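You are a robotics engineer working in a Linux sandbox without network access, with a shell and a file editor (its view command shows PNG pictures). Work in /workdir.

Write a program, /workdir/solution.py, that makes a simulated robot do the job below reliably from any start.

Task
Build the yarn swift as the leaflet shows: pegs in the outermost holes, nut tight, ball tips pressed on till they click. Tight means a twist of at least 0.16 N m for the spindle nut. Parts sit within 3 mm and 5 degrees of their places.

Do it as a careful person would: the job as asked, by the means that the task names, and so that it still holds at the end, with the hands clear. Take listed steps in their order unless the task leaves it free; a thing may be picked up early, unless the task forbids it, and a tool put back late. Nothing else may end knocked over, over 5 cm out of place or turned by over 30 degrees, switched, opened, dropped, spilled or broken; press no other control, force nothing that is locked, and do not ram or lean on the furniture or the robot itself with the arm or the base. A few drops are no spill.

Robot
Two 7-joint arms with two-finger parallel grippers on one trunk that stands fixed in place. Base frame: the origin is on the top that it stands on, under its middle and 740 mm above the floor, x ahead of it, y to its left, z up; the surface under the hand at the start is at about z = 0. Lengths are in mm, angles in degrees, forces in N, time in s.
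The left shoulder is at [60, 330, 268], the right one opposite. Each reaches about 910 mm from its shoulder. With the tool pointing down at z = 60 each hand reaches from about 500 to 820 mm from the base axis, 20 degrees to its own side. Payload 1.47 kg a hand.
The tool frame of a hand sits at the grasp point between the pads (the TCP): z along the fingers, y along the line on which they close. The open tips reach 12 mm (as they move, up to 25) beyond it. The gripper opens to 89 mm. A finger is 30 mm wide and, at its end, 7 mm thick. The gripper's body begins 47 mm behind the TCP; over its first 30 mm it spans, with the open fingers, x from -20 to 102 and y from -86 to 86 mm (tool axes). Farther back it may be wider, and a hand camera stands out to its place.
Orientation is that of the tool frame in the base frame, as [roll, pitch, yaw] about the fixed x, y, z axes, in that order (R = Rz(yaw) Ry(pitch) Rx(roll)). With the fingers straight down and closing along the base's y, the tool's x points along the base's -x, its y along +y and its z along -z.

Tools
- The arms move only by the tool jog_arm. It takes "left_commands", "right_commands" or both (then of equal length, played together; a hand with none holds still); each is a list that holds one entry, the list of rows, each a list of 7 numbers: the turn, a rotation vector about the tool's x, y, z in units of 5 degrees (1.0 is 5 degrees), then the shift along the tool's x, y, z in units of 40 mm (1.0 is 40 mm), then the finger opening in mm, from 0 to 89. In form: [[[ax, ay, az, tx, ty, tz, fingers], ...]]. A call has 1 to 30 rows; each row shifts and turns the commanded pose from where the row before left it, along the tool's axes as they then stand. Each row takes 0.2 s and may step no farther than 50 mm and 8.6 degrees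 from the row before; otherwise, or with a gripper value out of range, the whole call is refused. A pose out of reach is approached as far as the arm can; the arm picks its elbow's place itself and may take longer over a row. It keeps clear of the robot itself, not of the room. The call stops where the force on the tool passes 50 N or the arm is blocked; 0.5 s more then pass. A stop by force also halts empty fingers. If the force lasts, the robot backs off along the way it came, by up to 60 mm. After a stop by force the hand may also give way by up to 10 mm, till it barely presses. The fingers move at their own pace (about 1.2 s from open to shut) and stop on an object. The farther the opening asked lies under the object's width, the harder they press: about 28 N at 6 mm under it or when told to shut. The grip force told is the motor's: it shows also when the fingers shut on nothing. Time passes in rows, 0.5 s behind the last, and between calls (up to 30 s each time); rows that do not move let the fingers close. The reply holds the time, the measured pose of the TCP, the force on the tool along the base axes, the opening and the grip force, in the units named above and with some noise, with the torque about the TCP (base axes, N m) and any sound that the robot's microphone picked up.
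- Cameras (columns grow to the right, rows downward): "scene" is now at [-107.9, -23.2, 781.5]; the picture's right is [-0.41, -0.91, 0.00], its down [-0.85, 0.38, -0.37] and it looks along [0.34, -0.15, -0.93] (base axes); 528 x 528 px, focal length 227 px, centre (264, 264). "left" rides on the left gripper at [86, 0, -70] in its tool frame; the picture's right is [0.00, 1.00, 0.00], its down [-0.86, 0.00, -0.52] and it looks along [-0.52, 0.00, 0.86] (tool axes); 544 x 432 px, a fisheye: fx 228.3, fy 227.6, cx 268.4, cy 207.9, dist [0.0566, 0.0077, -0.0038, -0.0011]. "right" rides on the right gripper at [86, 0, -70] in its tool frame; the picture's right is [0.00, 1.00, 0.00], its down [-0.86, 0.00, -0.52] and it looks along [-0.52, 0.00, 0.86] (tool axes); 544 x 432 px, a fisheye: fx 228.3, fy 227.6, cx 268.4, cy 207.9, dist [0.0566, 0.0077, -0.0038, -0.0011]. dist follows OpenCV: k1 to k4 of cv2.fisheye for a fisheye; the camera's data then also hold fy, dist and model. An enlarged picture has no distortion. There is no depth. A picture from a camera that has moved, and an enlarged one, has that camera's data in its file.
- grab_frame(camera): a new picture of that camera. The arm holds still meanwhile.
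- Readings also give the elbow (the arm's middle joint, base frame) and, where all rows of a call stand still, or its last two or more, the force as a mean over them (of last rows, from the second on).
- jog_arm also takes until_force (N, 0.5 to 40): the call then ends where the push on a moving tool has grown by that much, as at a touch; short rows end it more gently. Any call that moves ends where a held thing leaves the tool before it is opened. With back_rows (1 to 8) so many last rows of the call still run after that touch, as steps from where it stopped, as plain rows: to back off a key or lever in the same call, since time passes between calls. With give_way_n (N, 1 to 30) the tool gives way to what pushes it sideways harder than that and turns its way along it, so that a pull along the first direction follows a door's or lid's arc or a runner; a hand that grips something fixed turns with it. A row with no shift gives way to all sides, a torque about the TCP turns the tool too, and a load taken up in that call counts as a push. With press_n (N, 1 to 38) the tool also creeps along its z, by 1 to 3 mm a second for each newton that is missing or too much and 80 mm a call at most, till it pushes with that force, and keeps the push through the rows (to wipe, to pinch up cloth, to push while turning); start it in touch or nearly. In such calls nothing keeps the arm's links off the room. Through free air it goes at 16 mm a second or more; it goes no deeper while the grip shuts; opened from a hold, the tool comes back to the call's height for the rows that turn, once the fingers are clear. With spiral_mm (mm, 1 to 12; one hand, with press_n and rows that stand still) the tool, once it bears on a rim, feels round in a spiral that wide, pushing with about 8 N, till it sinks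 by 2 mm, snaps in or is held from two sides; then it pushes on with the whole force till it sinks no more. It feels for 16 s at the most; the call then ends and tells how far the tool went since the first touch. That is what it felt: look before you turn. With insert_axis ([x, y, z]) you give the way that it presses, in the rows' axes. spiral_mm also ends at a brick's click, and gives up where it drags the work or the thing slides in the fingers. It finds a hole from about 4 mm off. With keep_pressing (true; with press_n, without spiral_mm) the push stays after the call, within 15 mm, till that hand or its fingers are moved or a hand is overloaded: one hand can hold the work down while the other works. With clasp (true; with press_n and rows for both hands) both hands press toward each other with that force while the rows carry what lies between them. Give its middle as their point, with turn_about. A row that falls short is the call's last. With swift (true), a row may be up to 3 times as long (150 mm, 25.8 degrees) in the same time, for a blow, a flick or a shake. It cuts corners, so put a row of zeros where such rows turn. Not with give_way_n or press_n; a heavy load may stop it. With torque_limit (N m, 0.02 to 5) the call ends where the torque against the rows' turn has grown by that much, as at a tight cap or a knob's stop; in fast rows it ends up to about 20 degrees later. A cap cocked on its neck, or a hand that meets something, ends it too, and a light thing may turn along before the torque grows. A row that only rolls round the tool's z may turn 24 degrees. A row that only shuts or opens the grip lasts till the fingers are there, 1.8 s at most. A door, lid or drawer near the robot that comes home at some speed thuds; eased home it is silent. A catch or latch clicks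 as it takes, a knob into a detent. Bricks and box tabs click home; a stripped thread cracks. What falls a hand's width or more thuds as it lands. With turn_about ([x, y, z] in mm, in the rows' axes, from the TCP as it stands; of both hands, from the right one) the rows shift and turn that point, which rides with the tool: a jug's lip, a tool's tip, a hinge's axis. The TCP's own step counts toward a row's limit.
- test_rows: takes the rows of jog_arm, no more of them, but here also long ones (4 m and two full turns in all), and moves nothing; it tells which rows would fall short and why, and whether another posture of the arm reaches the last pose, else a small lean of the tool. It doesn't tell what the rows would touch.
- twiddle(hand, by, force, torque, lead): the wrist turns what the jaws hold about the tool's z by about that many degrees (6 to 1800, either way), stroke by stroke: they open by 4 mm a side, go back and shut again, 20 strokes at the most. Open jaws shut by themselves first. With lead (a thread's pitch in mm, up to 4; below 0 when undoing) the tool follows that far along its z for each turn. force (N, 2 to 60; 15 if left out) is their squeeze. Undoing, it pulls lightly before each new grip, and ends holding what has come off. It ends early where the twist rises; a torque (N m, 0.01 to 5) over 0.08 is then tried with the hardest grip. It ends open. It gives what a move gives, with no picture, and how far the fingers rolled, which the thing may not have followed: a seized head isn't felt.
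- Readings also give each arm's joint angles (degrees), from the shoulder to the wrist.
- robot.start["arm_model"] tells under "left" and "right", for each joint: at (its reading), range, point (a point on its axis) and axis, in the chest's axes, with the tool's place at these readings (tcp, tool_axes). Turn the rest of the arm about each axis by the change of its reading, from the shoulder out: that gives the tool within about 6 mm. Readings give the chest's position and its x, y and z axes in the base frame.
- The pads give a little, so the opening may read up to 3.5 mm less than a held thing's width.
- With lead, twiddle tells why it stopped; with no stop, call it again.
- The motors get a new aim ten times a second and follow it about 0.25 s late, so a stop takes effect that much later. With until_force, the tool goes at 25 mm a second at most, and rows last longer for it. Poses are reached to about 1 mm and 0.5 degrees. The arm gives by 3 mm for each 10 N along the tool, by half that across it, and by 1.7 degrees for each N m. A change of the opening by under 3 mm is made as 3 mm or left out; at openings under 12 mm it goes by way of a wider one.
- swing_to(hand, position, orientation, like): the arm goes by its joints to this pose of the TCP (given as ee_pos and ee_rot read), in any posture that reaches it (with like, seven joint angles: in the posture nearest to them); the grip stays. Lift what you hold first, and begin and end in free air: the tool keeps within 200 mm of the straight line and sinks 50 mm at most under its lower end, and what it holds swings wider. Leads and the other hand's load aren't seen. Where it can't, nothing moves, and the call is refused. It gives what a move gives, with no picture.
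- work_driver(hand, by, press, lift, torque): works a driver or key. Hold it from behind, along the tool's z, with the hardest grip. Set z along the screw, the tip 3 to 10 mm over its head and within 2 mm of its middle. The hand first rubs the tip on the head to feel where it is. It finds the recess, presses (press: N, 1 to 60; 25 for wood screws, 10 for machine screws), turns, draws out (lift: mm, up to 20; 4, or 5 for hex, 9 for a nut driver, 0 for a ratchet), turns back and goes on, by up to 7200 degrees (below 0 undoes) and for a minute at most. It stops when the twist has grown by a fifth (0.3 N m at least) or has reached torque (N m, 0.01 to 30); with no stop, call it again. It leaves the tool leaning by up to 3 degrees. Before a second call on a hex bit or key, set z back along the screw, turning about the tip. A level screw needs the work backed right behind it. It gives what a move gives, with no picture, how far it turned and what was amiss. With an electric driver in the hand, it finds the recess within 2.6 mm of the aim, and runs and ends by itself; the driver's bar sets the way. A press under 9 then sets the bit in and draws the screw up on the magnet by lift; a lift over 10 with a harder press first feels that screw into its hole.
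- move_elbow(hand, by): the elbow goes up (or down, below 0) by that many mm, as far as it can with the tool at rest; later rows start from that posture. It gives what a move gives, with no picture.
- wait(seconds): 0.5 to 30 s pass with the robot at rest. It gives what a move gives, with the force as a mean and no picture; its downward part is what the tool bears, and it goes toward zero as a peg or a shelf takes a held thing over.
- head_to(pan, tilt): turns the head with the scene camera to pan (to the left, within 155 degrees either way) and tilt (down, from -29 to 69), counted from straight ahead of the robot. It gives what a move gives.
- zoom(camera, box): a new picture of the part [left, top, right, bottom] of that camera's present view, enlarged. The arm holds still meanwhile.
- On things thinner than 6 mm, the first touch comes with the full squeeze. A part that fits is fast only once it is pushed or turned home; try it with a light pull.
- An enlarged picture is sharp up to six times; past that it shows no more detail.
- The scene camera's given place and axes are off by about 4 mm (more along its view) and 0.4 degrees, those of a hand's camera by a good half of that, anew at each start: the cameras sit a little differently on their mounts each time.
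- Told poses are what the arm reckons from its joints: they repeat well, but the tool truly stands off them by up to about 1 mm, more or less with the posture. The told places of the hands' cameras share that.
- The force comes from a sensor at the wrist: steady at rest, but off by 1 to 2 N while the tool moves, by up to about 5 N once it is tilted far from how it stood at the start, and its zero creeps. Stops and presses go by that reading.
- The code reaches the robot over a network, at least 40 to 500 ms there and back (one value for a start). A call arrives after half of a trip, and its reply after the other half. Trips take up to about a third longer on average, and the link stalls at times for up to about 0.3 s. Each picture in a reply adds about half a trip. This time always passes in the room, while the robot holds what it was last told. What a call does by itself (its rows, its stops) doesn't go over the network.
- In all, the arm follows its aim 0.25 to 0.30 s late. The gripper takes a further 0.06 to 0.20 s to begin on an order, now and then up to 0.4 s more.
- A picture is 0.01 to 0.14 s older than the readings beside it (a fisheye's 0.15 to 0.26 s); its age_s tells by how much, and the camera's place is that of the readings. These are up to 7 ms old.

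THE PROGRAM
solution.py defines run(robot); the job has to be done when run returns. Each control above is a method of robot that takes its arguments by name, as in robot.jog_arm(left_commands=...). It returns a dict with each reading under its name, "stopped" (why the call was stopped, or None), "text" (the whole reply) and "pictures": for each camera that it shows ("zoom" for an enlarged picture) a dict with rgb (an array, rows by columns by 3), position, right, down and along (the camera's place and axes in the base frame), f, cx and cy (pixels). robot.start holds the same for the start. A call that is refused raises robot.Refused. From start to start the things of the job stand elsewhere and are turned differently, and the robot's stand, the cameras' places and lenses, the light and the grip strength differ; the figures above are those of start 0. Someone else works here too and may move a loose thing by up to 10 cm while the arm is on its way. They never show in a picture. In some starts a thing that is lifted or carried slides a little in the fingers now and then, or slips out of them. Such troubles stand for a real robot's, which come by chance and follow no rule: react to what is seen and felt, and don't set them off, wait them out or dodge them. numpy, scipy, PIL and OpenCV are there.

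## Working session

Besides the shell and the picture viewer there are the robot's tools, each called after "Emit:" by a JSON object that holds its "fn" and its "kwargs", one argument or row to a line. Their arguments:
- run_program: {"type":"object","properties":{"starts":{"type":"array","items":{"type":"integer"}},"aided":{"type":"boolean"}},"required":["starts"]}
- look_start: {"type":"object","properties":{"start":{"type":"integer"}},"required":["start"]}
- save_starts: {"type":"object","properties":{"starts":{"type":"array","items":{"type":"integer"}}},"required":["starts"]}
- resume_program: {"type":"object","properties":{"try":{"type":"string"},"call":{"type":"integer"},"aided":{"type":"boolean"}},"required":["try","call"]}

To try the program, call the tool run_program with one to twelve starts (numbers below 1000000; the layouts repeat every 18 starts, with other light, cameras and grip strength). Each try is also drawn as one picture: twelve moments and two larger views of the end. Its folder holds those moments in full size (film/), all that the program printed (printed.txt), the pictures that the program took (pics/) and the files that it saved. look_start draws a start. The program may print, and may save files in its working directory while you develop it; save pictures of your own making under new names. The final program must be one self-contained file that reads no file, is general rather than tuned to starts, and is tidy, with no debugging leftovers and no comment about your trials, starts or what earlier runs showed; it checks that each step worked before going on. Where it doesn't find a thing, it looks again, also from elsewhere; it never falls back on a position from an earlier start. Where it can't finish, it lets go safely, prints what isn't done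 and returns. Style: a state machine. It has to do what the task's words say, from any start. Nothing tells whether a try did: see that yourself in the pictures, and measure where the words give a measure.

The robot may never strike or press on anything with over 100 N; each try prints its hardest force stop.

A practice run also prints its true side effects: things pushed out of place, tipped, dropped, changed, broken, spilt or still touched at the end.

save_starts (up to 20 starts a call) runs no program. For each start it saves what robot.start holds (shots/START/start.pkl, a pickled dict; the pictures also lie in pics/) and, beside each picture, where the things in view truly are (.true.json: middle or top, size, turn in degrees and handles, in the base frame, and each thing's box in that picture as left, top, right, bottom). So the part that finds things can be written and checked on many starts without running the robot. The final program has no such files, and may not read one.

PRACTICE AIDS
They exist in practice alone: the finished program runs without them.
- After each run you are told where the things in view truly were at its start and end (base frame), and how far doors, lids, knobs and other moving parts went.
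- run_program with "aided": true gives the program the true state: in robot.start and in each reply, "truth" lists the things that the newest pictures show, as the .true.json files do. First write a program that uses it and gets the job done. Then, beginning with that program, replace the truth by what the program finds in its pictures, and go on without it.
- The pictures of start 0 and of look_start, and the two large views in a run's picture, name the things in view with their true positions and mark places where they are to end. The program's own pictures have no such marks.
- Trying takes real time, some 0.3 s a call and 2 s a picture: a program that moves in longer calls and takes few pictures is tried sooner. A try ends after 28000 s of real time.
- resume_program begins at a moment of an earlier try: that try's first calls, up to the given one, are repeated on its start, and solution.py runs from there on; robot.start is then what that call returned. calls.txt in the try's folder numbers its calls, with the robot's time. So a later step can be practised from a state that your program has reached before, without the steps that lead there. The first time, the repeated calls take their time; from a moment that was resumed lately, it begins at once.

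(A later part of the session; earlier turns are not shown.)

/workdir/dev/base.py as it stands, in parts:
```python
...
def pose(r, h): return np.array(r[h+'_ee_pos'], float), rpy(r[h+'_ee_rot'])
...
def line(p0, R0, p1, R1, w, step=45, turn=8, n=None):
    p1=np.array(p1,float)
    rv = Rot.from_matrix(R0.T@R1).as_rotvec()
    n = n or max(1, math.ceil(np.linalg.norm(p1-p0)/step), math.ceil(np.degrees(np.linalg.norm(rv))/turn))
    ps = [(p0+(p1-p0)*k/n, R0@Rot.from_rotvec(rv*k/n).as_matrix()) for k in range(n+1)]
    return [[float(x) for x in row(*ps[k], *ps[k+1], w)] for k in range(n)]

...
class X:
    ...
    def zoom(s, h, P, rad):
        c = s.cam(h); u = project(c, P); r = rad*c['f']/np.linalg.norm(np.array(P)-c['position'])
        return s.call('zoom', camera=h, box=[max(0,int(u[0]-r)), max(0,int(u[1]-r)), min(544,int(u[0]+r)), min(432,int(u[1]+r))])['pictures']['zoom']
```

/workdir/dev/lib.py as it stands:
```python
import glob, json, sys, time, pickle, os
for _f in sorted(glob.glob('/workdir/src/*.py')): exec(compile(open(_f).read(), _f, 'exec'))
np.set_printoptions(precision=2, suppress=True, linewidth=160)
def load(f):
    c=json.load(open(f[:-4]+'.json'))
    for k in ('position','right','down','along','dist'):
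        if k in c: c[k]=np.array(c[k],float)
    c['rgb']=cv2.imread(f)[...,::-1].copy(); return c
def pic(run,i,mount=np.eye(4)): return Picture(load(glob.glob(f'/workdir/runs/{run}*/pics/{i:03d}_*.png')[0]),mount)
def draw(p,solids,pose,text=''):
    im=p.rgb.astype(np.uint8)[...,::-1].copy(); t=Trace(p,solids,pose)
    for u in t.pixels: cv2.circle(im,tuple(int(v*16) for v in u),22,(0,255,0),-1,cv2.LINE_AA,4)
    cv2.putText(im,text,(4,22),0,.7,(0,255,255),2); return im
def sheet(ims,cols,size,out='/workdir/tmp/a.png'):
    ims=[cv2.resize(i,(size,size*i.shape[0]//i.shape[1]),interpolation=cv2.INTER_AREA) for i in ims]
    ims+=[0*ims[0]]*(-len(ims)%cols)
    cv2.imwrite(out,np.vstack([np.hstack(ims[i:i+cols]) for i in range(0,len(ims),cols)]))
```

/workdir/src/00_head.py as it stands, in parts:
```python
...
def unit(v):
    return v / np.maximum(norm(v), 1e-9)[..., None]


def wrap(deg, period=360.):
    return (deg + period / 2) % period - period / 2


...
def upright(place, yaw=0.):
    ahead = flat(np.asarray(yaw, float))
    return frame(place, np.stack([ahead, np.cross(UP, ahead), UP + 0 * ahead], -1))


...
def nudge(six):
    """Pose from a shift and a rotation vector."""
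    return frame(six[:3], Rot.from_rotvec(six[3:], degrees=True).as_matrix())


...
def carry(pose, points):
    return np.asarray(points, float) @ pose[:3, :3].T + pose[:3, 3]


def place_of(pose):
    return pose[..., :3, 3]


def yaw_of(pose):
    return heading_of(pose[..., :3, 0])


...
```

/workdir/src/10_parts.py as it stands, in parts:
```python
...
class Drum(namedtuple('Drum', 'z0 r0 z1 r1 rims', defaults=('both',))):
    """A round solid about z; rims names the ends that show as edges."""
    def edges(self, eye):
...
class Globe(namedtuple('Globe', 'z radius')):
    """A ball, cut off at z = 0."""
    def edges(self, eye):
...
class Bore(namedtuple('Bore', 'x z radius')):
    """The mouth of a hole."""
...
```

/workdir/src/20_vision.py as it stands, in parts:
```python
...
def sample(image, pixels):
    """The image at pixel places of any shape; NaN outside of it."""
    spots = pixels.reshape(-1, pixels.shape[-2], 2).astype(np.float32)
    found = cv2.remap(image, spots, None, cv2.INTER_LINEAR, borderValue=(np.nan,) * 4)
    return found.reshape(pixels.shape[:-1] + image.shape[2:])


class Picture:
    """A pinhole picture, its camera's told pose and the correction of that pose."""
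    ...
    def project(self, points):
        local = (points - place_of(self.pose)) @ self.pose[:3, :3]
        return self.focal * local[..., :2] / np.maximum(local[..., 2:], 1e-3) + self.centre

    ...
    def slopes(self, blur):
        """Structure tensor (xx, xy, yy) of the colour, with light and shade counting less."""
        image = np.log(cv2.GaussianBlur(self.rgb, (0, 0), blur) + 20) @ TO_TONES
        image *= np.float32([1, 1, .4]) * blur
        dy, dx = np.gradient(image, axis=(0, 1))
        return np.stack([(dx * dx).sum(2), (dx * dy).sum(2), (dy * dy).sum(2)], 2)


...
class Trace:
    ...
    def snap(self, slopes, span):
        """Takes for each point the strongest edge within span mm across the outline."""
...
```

View /workdir/tmp/a.png

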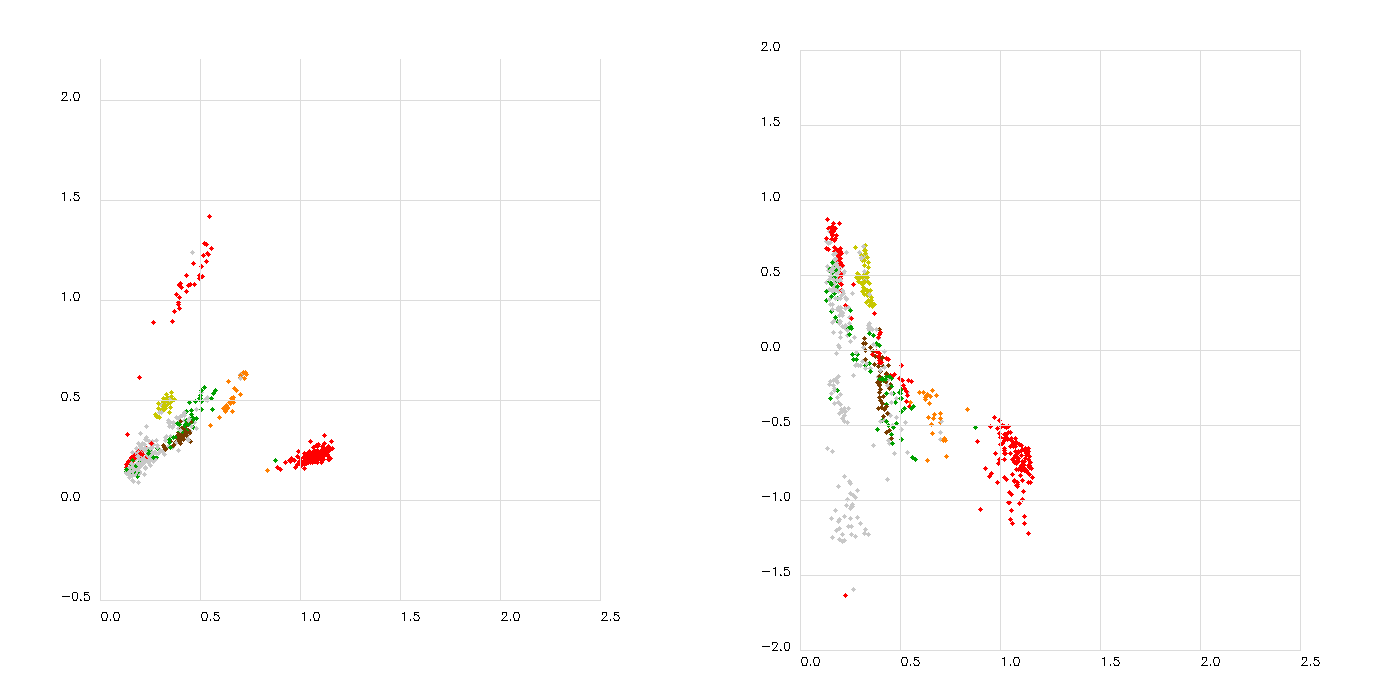

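```bash
cd /workdir; cat > dev/dimfit.py <<'E'
from scipy.spatial import cKDTree
def dimfit(items,run,iters=6,mount=None,fixmount=False):
    """items: (factory, picture ids, (x,y,z,yaw), free-yaw, free-z)"""
    mount=np.zeros(6) if mount is None else np.array(mount,float); dims=[np.array(i[0].__defaults__,float) for i in items]; pos=[np.array(i[2],float) for i in items]
    PS={i:pic(run,i) for it in items for i in it[1]}
    def unpack(v):
        m=v[:6]; k=6; D=[];Q=[]
        for d in dims: D.append(v[k:k+len(d)]); k+=len(d); Q.append(v[k:k+4]); k+=4
        return m,D,Q
    prior=np.concatenate([[1e3]*6 if fixmount else [.1]*3+[2]*3]+[[.3]*len(d)+[.01,.01,.01 if 'z' in it[3] else 1e3,.01 if 'w' in it[3] else 1e3] for d,it in zip(dims,items)])
    vv=np.concatenate([mount]+[np.r_[d,p] for d,p in zip(dims,pos)])
    for it in range(iters):
        T=[]
        for item,d,p in zip(items,dims,pos):
            for i in item[1]:
                P=PS[i]; P.pose=P.told@nudge(mount); r=fit([P],item[0](*d),upright(p[:3],p[3]),[5,5,0,0,0,0],(7,7,0) if it==0 else (2,2,0)); t=r.traces[0]; t.snap(P.slopes(1.5),1.5 if it<3 else .7); T.append((P,t))
        def res(v):
            m,D,Q=unpack(v); out=[]; k=0
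            for item,d,p in zip(items,D,Q):
                for i in item[1]:
                    P,t=T[k]; k+=1; P.pose=P.told@nudge(m); X=upright(p[:3],p[3]); eye=carry(inv(X),place_of(P.pose))
                    pts,tg=(np.vstack(a) for a in zip(*(e for s in item[0](*d) for e in s.edges(eye))))
                    _,j=cKDTree(pts).query(t.points); pts,tg=pts[j],tg[j]
                    u=P.project(carry(X,pts)); n=unit((P.project(carry(X,pts+.1*tg))-u)[:,::-1]*[1,-1]); n*=np.sign(np.sum(n*t.normals,1))[:,None]
                    out.append(t.weights*np.sum((u-t.edges)*n,1)/t.scale)
            return np.concatenate(out)
        v=np.concatenate([mount]+[np.r_[d,p] for d,p in zip(dims,pos)])
        for _ in range(2):
            r=res(v); J=np.stack([(res(v+1e-3*e)-r)/1e-3 for e in np.eye(len(v))],1); J=np.clip(J,-6,6); w=1/(1+(r/(3 if it==0 else .4))**2)
            v=v-np.linalg.solve(J.T@(w[:,None]*J)+np.diag(prior**2),J.T@(w*r)+prior**2*(v-vv))
        mount,dims,pos=unpack(v)
    print('mount',mount); ims=[]
    for item,d,p in zip(items,dims,pos):
        f=item[0]; print(f.__name__,dict(zip(f.__code__.co_varnames,d.round(2).tolist())),p)
        for i in item[1]:
            P=PS[i]; P.pose=P.told@nudge(mount); r=fit([P],f(*d),upright(p[:3],p[3]),[5,5,0,0,0,0],(2,2,0)); print('   ',i,place_of(r.pose)-p[:3],round(r.support,2),end=''); ims.append(draw(P,f(*d),r.pose))
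        print()
    return ims
E
cat > tmp/dims.py <<'E'
exec(open('dev/lib.py').read()); exec(open('dev/dimfit.py').read())
def washer(r=16,h=6,rh=4.5): return [Drum(0,r,h-.7,r),Drum(h-.7,r,h,r-.7,'top'),Bore(0,h,rh+1),Bore(0,h-1,rh)]
def spacer(rb=22,rt=17.5,h=38,rh=4.5): return [Drum(0,rb,h-1.5,rt),Drum(h-1.5,rt,h,rt-1.5,'top'),Bore(0,h,rh+1),Bore(0,h-1,rh)]
def ball(r=13.5,z=11): return [Globe(z,r)]
def peg(rc=14,hc=4,rs=7,hs=88,rt=4.1,ht=98,rf=3.1): return [Drum(0,rc,hc,rc),Drum(hc,rs,hs,rs),Drum(hs,rt,ht-2,rt,'none'),Drum(ht-2,rt,ht,rf,'top')]
def spin(r=4.3,h=116,rf=3.1): return [Drum(h-20,r,h-1.5,r,'top'),Drum(h-1.5,r,h,rf,'top')]
sheet(dimfit([(washer,[13,18,23],(276.5,-200,0,0),''),(spacer,[14,19,24],(356.6,-214,0,0),''),(ball,[15,20,25],(263,-127,0,0),''),(peg,[27,28,32],(353,8,22,0),'z'),(spin,[64,68],(250.4,233.6,0,0),'')],'008'),5,380)
E
python3 tmp/dims.py
```

```text
mount [ 1.46  0.59 -2.49 -0.06  0.3  -0.21]
washer {'r': 16.47, 'h': 7.07, 'rh': 4.55} [ 276.57 -201.5     0.      0.  ]
    13 [-0.14 -0.05  0.  ] 0.89    18 [ 0.11 -0.01  0.  ] 0.94    23 [0.08 0.05 0.  ] 0.96
spacer {'rb': 22.64, 'rt': 17.6, 'h': 39.61, 'rh': 4.52} [ 357.01 -215.05   -0.      0.  ]
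    14 [0.01 0.11 0.  ] 0.7    19 [ 0.03 -0.15  0.  ] 0.7    24 [-0.09  0.09  0.  ] 0.81
ball {'r': 13.87, 'z': 9.64} [ 262.6 -128.    -0.    -0. ]
    15 [0.03 0.01 0.  ] 1.0    20 [ 0.04 -0.04  0.  ] 0.83    25 [-0.08  0.05  0.  ] 0.98
peg {'rc': 14.22, 'hc': 3.79, 'rs': 6.97, 'hs': 91.3, 'rt': 3.95, 'ht': 101.48, 'rf': 2.87} [350.19   3.51  21.65  -0.  ]
    27 [0.2  0.02 0.  ] 0.99    28 [-0.09 -0.06  0.  ] 0.86    32 [-0.04  0.03  0.  ] 0.83
spin {'r': 4.09, 'h': 115.24, 'rf': 3.05} [250.91 233.19  -0.     0.  ]
    64 [-0.05  0.    0.  ] 0.82    68 [0.06 0.01 0.  ] 0.93
```

View /workdir/tmp/a.png

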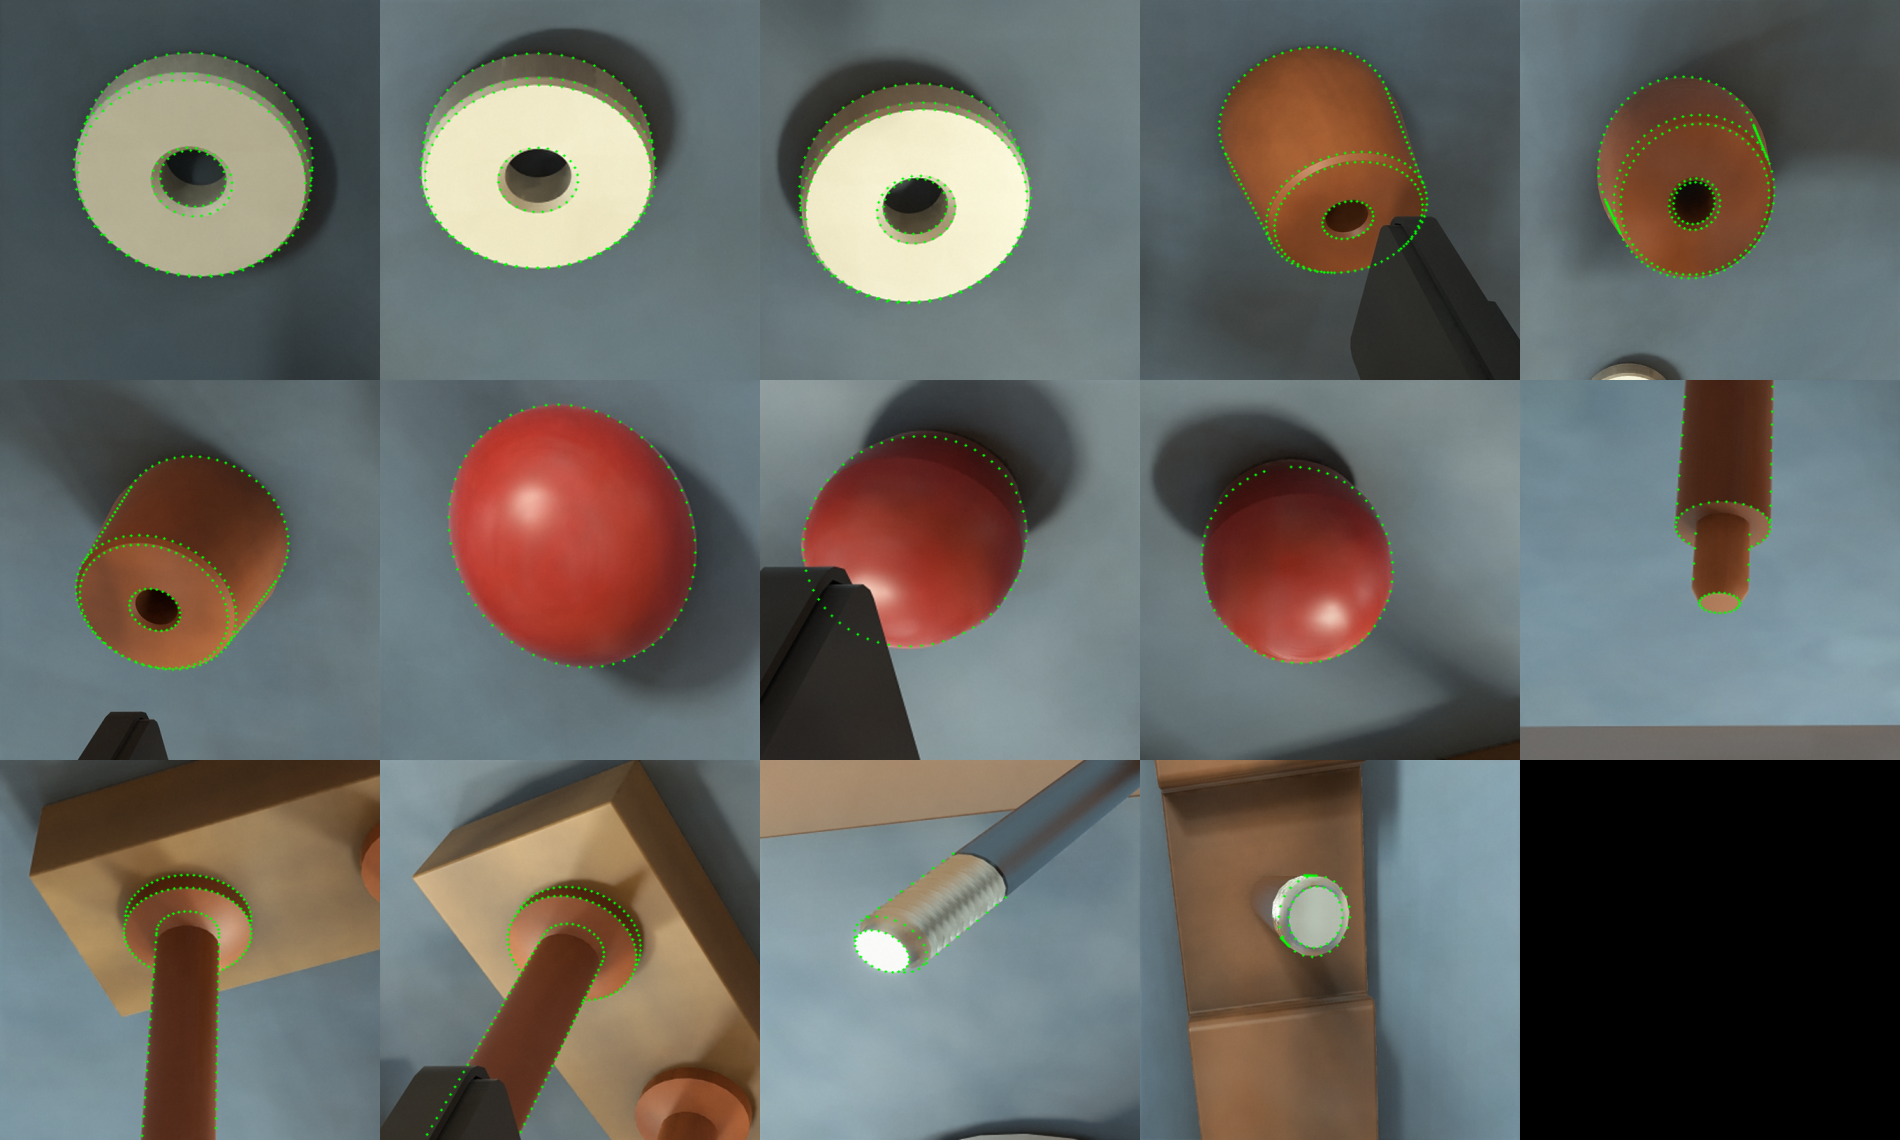

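```bash
cd /workdir; cat > tmp/avg.py <<'E'
exec(open('dev/lib.py').read())
L=pickle.load(open('tmp/layouts.pkl','rb'))
rows=[]
G=np.stack(np.meshgrid(np.arange(-240,240,.5),np.arange(-40,40,.5)),-1)
acc={}
for st in range(18):
    fs=sorted(glob.glob(glob.glob(f'runs/0[01][09]_start{st}')[0]+'/pics/*zoom.png'))[:3]
    ps=[Picture(load(f)) for f in fs]
    print(st,*[f"{k[:2]}"+' '.join('(%d,%d,%d)'%(*place_of(p)[:2],wrap(yaw_of(p),180)) if PATCHES[k].width else '(%d,%d)'%tuple(place_of(p)[:2]) for p in v) for k,v in L[st].items()])
    for k,z in (('rack',22),('arm',18),('foot',22)):
        for i,X in enumerate(sorted(L[st][k],key=lambda X:X[1,3])):
            p=min(ps,key=lambda p:abs(p.pose[1,3]-X[1,3]))
            im=sample(p.rgb,p.project(carry(X,np.dstack([G,0*G[...,0]+z]))))
            acc.setdefault((k,i),[]).extend([im,im[::-1,::-1]])
ims=[np.nanmedian(v,0).astype(np.uint8)[...,::-1].copy() for v in acc.values()]
for im in ims:
    for x in range(0,240,20): cv2.line(im,(480+2*x,70 if x%100==0 else 76),(480+2*x,84),(0,255,0))
    for y in (20,25,30): cv2.line(im,(440,80+2*y),(450,80+2*y),(0,255,0))
cv2.imwrite('tmp/a.png',np.vstack(ims))
E
python3 tmp/avg.py 2>&1 | grep -v Warn
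```

```text
0 fo(245,241,1) (224,-233,-67) ar(307,74,-5) (214,156,1) ra(143,-472,-9) le(486,-308,-76) sp(347,-566) wa(228,-661) (99,-671) nu(143,-726) ba(281,-564) (157,-554) (126,-620) (48,-608)
1 fo(240,235,-76) (126,752,-8) ar(214,647,-4) (268,550,8) ra(255,4,6) le(436,245,-80) sp(339,-149) wa(251,-159) (124,-155) nu(13,-146) ba(383,-62) (225,-70) (109,-88) (83,-6)
2 fo(294,132,-17) (224,-281,-83) ar(296,31,1) (321,-63,4) ra(178,-500,8) le(462,-371,-79) sp(333,-760) wa(262,-763) (225,-634) nu(77,-805) ba(350,-650) (276,-583) (207,-735) (7,-590)
3 fo(226,747,-6) (244,296,-71) ar(292,629,4) (270,554,0) ra(183,69,13) le(476,272,-79) sp(290,-211) wa(170,-195) (115,-177) nu(28,-177) ba(377,-94) (238,-38) (188,-38) (82,-99)
4 fo(214,104,-2) (233,-298,87) ar(288,37,0) (284,-39,-2) ra(114,-563,-34) le(427,-320,-85) sp(356,-775) wa(207,-786) (42,-722) nu(84,-787) ba(411,-669) (247,-640) (171,-690) (-12,-694)
5 fo(222,750,-11) (199,287,72) ar(207,656,0) (190,551,8) ra(192,91,2) le(511,298,-89) sp(278,-24) wa(211,-157) (123,-185) nu(58,-141) ba(398,21) (145,8) (183,-44) (96,28)
6 fo(286,130,12) (204,-303,-82) ar(307,19,-1) (284,-78,8) ra(228,-568,-8) le(427,-385,-73) sp(354,-739) wa(252,-788) (73,-764) nu(163,-811) ba(180,-716) (246,-662) (73,-666) (45,-580)
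7 fo(157,121,0) (249,-316,76) ar(326,28,-7) (196,-123,-1) ra(109,-509,0) le(484,-278,77) sp(345,-626) wa(191,-774) (27,-643) nu(198,-836) ba(276,-612) (191,-601) (162,-659) (161,-714)
8 fo(247,733,17) (225,294,89) ar(246,621,0) (313,542,-5) ra(265,15,7) le(441,195,-86) sp(326,-190) wa(216,-191) (148,-147) nu(140,-213) ba(371,-89) (228,-83) (47,-68) (78,-5)
9 fo(200,715,0) (183,305,79) ar(293,638,5) (332,520,3) ra(241,83,-9) le(483,191,-80) sp(342,-49) wa(204,-171) (111,-137) nu(192,-47) ba(312,-120) (110,-83) (148,-37) (87,-31)
10 fo(171,654,1) (179,188,81) ar(251,455,3) (196,555,-1) ra(294,-24,2) le(491,154,-88) sp(335,-275) wa(48,-219) (227,-279) nu(35,-122) ba(206,-136) (271,-107) (166,-201) (126,-92)
11 fo(183,764,-13) (230,326,-66) ar(201,657,3) (209,542,8) ra(212,78,-27) le(439,244,69) sp(281,-182) wa(74,-187) (151,-178) nu(15,-168) ba(221,-39) (211,-112) (107,-49) (22,-85)
12 fo(229,237,4) (245,-251,64) ar(275,138,-3) (343,20,-13) ra(141,-502,-12) le(411,-306,84) sp(297,-668) wa(234,-645) (106,-663) nu(10,-606) ba(391,-570) (333,-571) (147,-586) (64,-605)
13 fo(166,716,6) (225,252,75) ar(204,605,2) (213,522,4) ra(212,-55,8) le(442,202,85) sp(298,-252) wa(195,-263) (223,-202) nu(-9,-227) ba(287,-143) (206,-135) (151,-179) (57,-69)
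14 fo(193,314,84) (167,737,-3) ar(336,645,-4) (193,540,5) ra(221,58,6) le(444,169,-89) sp(304,-188) wa(233,-207) (216,-141) nu(187,-43) ba(313,-17) (258,-25) (83,-53) (162,-120)
15 fo(219,151,15) (211,-346,83) ar(278,50,-1) (277,-54,-2) ra(191,-578,0) le(464,-303,70) sp(379,-767) wa(245,-782) (118,-749) nu(0,-777) ba(222,-634) (118,-694) (412,-691) (26,-567)
16 fo(258,243,6) (239,-235,-72) ar(255,89,0) (195,156,2) ra(291,-493,9) le(493,-166,85) sp(350,-631) wa(112,-663) (255,-678) nu(13,-560) ba(186,-586) (344,-570) (120,-589) (71,-584)
17 fo(250,227,-83) (152,705,11) ar(212,575,6) (188,460,11) ra(266,-30,21) le(490,151,-81) sp(356,-212) wa(277,-198) (149,-239) nu(-9,-171) ba(264,-126) (211,-161) (96,-92) (42,-87)
```

View /workdir/tmp/a.png

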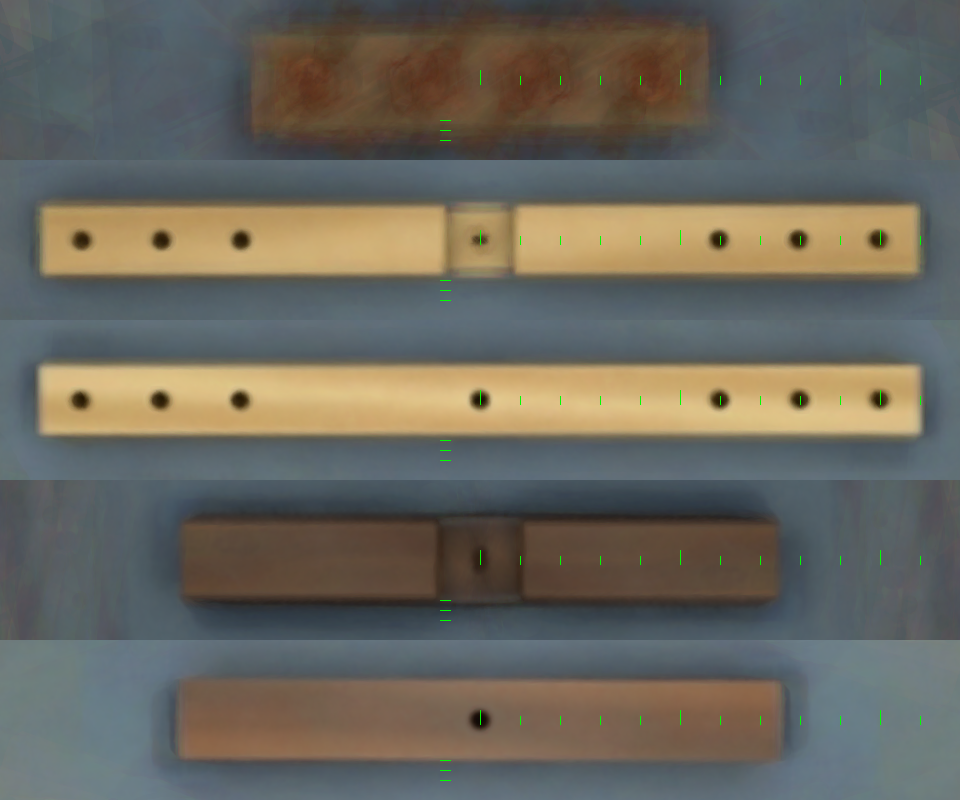

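```bash
cd /workdir && ls -la . src dev tmp runs && cat src/00_head.py src/10_parts.py
```

```text
.:
total 48
drwxr-xr-x  9 agent agent 4096 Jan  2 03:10 .
drwxr-xr-x 22 root  root  4096 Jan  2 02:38 ..
drwxr-xr-x  2 agent agent 4096 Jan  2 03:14 dev
drwxr-xr-x  2 agent agent 4096 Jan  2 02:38 pics
drwxr-xr-x 29 agent agent 4096 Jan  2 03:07 runs
drwxr-xr-x 20 agent agent 4096 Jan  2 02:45 shots
-rw-r--r--  1 agent agent 8557 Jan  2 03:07 solution.py
drwxr-xr-x  2 agent agent 4096 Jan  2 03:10 src
drwxr-xr-x  3 agent agent 4096 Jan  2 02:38 start0
drwxr-xr-x  2 agent agent 4096 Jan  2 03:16 tmp

dev:
total 36
drwxr-xr-x 2 agent agent 4096 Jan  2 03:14 .
drwxr-xr-x 9 agent agent 4096 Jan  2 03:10 ..
-rw-r--r-- 1 agent agent 3535 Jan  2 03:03 base.py
-rw-r--r-- 1 agent agent  928 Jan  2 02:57 cam.py
-rw-r--r-- 1 agent agent 2607 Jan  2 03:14 dimfit.py
-rw-r--r-- 1 agent agent 4388 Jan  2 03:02 kin.py
-rw-r--r-- 1 agent agent 1063 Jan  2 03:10 lib.py
-rw-r--r-- 1 agent agent  774 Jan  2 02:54 mont.py

runs:
total 116
drwxr-xr-x 29 agent agent 4096 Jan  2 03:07 .
drwxr-xr-x  9 agent agent 4096 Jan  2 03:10 ..
drwxr-xr-x  3 agent agent 4096 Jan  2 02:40 001_start0
drwxr-xr-x  4 agent agent 4096 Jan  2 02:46 003_start0
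drwxr-xr-x  4 agent agent 4096 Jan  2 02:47 004_start17
drwxr-xr-x  4 agent agent 4096 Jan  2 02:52 005_start17
drwxr-xr-x  4 agent agent 4096 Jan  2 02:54 006_start17
drwxr-xr-x  4 agent agent 4096 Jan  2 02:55 007_start17
drwxr-xr-x  4 agent agent 4096 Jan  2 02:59 008_start17
drwxr-xr-x  4 agent agent 4096 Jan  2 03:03 009_start0
drwxr-xr-x  4 agent agent 4096 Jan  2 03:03 009_start1
drwxr-xr-x  4 agent agent 4096 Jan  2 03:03 009_start2
drwxr-xr-x  4 agent agent 4096 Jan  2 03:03 009_start3
drwxr-xr-x  4 agent agent 4096 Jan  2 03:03 009_start4
drwxr-xr-x  4 agent agent 4096 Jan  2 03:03 009_start5
drwxr-xr-x  4 agent agent 4096 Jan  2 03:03 009_start6
drwxr-xr-x  4 agent agent 4096 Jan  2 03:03 009_start7
drwxr-xr-x  4 agent agent 4096 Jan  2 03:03 009_start8
drwxr-xr-x  4 agent agent 4096 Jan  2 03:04 010_start10
drwxr-xr-x  4 agent agent 4096 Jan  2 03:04 010_start11
drwxr-xr-x  4 agent agent 4096 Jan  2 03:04 010_start12
drwxr-xr-x  4 agent agent 4096 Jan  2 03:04 010_start13
drwxr-xr-x  4 agent agent 4096 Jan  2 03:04 010_start14
drwxr-xr-x  4 agent agent 4096 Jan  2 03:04 010_start15
drwxr-xr-x  4 agent agent 4096 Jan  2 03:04 010_start16
drwxr-xr-x  4 agent agent 4096 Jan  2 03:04 010_start17
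drwxr-xr-x  4 agent agent 4096 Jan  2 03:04 010_start9
drwxr-xr-x  4 agent agent 4096 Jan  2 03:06 011_start12
drwxr-xr-x  4 agent agent 4096 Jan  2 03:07 012_start12

src:
total 28
drwxr-xr-x 2 agent agent  4096 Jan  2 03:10 .
drwxr-xr-x 9 agent agent  4096 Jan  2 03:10 ..
-rw-r--r-- 1 agent agent  2694 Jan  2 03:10 00_head.py
-rw-r--r-- 1 agent agent  2850 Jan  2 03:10 10_parts.py
-rw-r--r-- 1 agent agent 10754 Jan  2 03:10 20_vision.py

tmp:
total 6240
drwxr-xr-x 2 agent agent    4096 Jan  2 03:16 .
drwxr-xr-x 9 agent agent    4096 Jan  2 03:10 ..
-rw-r--r-- 1 agent agent  570698 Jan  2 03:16 a.png
-rw-r--r-- 1 agent agent    1125 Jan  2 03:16 avg.py
-rw-r--r-- 1 agent agent    2176 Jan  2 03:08 col.py
-rw-r--r-- 1 agent agent     860 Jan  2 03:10 det.py
-rw-r--r-- 1 agent agent     805 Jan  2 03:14 dims.py
-rw-r--r-- 1 agent agent    7810 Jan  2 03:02 k.py
-rw-r--r-- 1 agent agent   41387 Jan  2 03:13 layouts.pkl
-rw-r--r-- 1 agent agent 3175456 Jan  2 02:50 m0.png
-rw-r--r-- 1 agent agent 2552332 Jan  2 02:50 m1.png
-rw-r--r-- 1 agent agent    1132 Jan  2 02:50 ortho.py
"""Builds the yarn swift as its leaflet shows.

Lengths are in mm, angles in degrees, forces in N. A pose is a 4 x 4 matrix. A part's own frame
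lies in the middle of its underside (a peg's under its collar), z up and x along a bar.
"""
import math
from collections import namedtuple

import cv2
import numpy as np
from scipy.optimize import least_squares
from scipy.spatial.transform import Rotation as Rot


# ---------------------------------------------------------------- geometry

UP = np.array([0., 0., 1.])


def norm(v):
    return np.linalg.norm(v, axis=-1)


def unit(v):
    return v / np.maximum(norm(v), 1e-9)[..., None]


def wrap(deg, period=360.):
    return (deg + period / 2) % period - period / 2


def flat(deg):
    """Level unit vector(s) at a heading."""
    a = np.radians(deg)
    return np.stack([np.cos(a), np.sin(a), np.zeros_like(a)], -1)


def heading_of(v):
    return np.degrees(np.arctan2(v[..., 1], v[..., 0]))


def frame(place=(0, 0, 0), axes=np.eye(3)):
    place, axes = np.asarray(place, float), np.asarray(axes, float)
    pose = np.zeros(np.broadcast_shapes(place.shape[:-1], axes.shape[:-2]) + (4, 4))
    pose[..., :3, :3], pose[..., :3, 3], pose[..., 3, 3] = axes, place, 1
    return pose


def upright(place, yaw=0.):
    ahead = flat(np.asarray(yaw, float))
    return frame(place, np.stack([ahead, np.cross(UP, ahead), UP + 0 * ahead], -1))


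def downward(place, heading, lean=0.):
    """Tool pose: fingers down, the camera toward heading, the wrist leaning that way by lean."""
    heading, lean = np.broadcast_arrays(np.asarray(heading, float), np.radians(lean))
    ahead, c, s = flat(heading), np.cos(lean)[..., None], np.sin(lean)[..., None]
    return frame(place, np.stack([ahead * c - UP * s, flat(heading - 90), -UP * c - ahead * s], -1))


def nudge(six):
    """Pose from a shift and a rotation vector."""
    return frame(six[:3], Rot.from_rotvec(six[3:], degrees=True).as_matrix())


def shifted(pose, by):
    return frame(pose[..., :3, 3] + by, pose[..., :3, :3])


def raised(pose, by):
    return shifted(pose, UP * by)


def carry(pose, points):
    return np.asarray(points, float) @ pose[:3, :3].T + pose[:3, 3]


def place_of(pose):
    return pose[..., :3, 3]


def yaw_of(pose):
    return heading_of(pose[..., :3, 0])


def tilt_of(pose):
    return math.degrees(math.acos(np.clip(pose[2, 2], -1, 1)))


def turn_between(a, b):
    return Rot.from_matrix(a[:3, :3].T @ b[:3, :3]).as_rotvec(degrees=True)


def between(a, b, share):
    turn = Rot.from_rotvec(turn_between(a, b) * share, degrees=True).as_matrix()
    return frame(place_of(a) + (place_of(b) - place_of(a)) * share, a[:3, :3] @ turn)


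inv = np.linalg.inv


# ---------------------------------------------------------------- shapes of the parts

def ring(centre, radius):
    rim = flat(np.linspace(0, 360, int(np.clip(5 * radius, 24, 64)), endpoint=False))
    return np.asarray(centre, float) + radius * rim, np.cross(UP, rim)


def stretch(a, b, spacing=3.):
    a, b = np.asarray(a, float), np.asarray(b, float)
    count = max(2, int(norm(b - a) / spacing))
    shares = (np.arange(count)[:, None] + .5) / count
    return a + shares * (b - a), np.tile(unit(b - a), (count, 1))


class Drum(namedtuple('Drum', 'z0 r0 z1 r1 rims', defaults=('both',))):
    """A round solid about z; rims names the ends that show as edges."""

    def edges(self, eye):
        found = [ring((0, 0, z), r) for z, r, end in ((self.z0, self.r0, 'bottom'), (self.z1, self.r1, 'top'))
                 if self.rims in ('both', end)]
        grazing = (self.r0 + (self.r1 - self.r0) * (eye[2] - self.z0) / (self.z1 - self.z0)) / max(norm(eye[:2]), 1e-6)
        if abs(grazing) < .9 and self.z1 - self.z0 > 4:
            for side in flat(heading_of(eye) + np.array([1, -1]) * math.degrees(math.acos(grazing))):
                found.append(stretch(side * self.r0 + UP * self.z0, side * self.r1 + UP * self.z1, 2.))
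        return found

    def holds(self, p):
        radius = np.interp(p[..., 2], (self.z0, self.z1), (self.r0, self.r1))
        return (p[..., 2] > self.z0) & (p[..., 2] < self.z1) & (norm(p[..., :2]) < radius - .05)


class Globe(namedtuple('Globe', 'z radius')):
    """A ball, cut off at z = 0."""

    def edges(self, eye):
        view = eye - UP * self.z
        near = self.radius / norm(view)
        across = unit(np.cross(view, [.01, 1, 0]))
        axes = np.stack([across, np.cross(unit(view), across), unit(view)])
        points, tangents = ring((0, 0, self.radius * near), self.radius * math.sqrt(1 - near ** 2))
        points = points @ axes + UP * self.z
        return [(points[points[:, 2] > 0], (tangents @ axes)[points[:, 2] > 0])]

    def holds(self, p):
        return np.zeros(p.shape[:-1], bool)


class Block(namedtuple('Block', 'x0 x1 width z0 z1')):
    """A stretch of a bar."""

    def edges(self, eye):
        half = self.width / 2
        found = [stretch((self.x0, y, z), (self.x1, y, z)) for y in (-half, half) for z in (self.z0, self.z1)]
        return found + [stretch((x, -half, self.z1), (x, half, self.z1), 1.5) for x in (self.x0, self.x1)]

    def holds(self, p):
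        return ((p[..., 0] > self.x0) & (p[..., 0] < self.x1) & (abs(p[..., 1]) < self.width / 2)
                & (p[..., 2] > self.z0) & (p[..., 2] < self.z1))


class Bore(namedtuple('Bore', 'x z radius')):
    """The mouth of a hole."""

    def edges(self, eye):
        return [ring((self.x, 0, self.z), self.radius)]

    def holds(self, p):
        return np.zeros(p.shape[:-1], bool)
```

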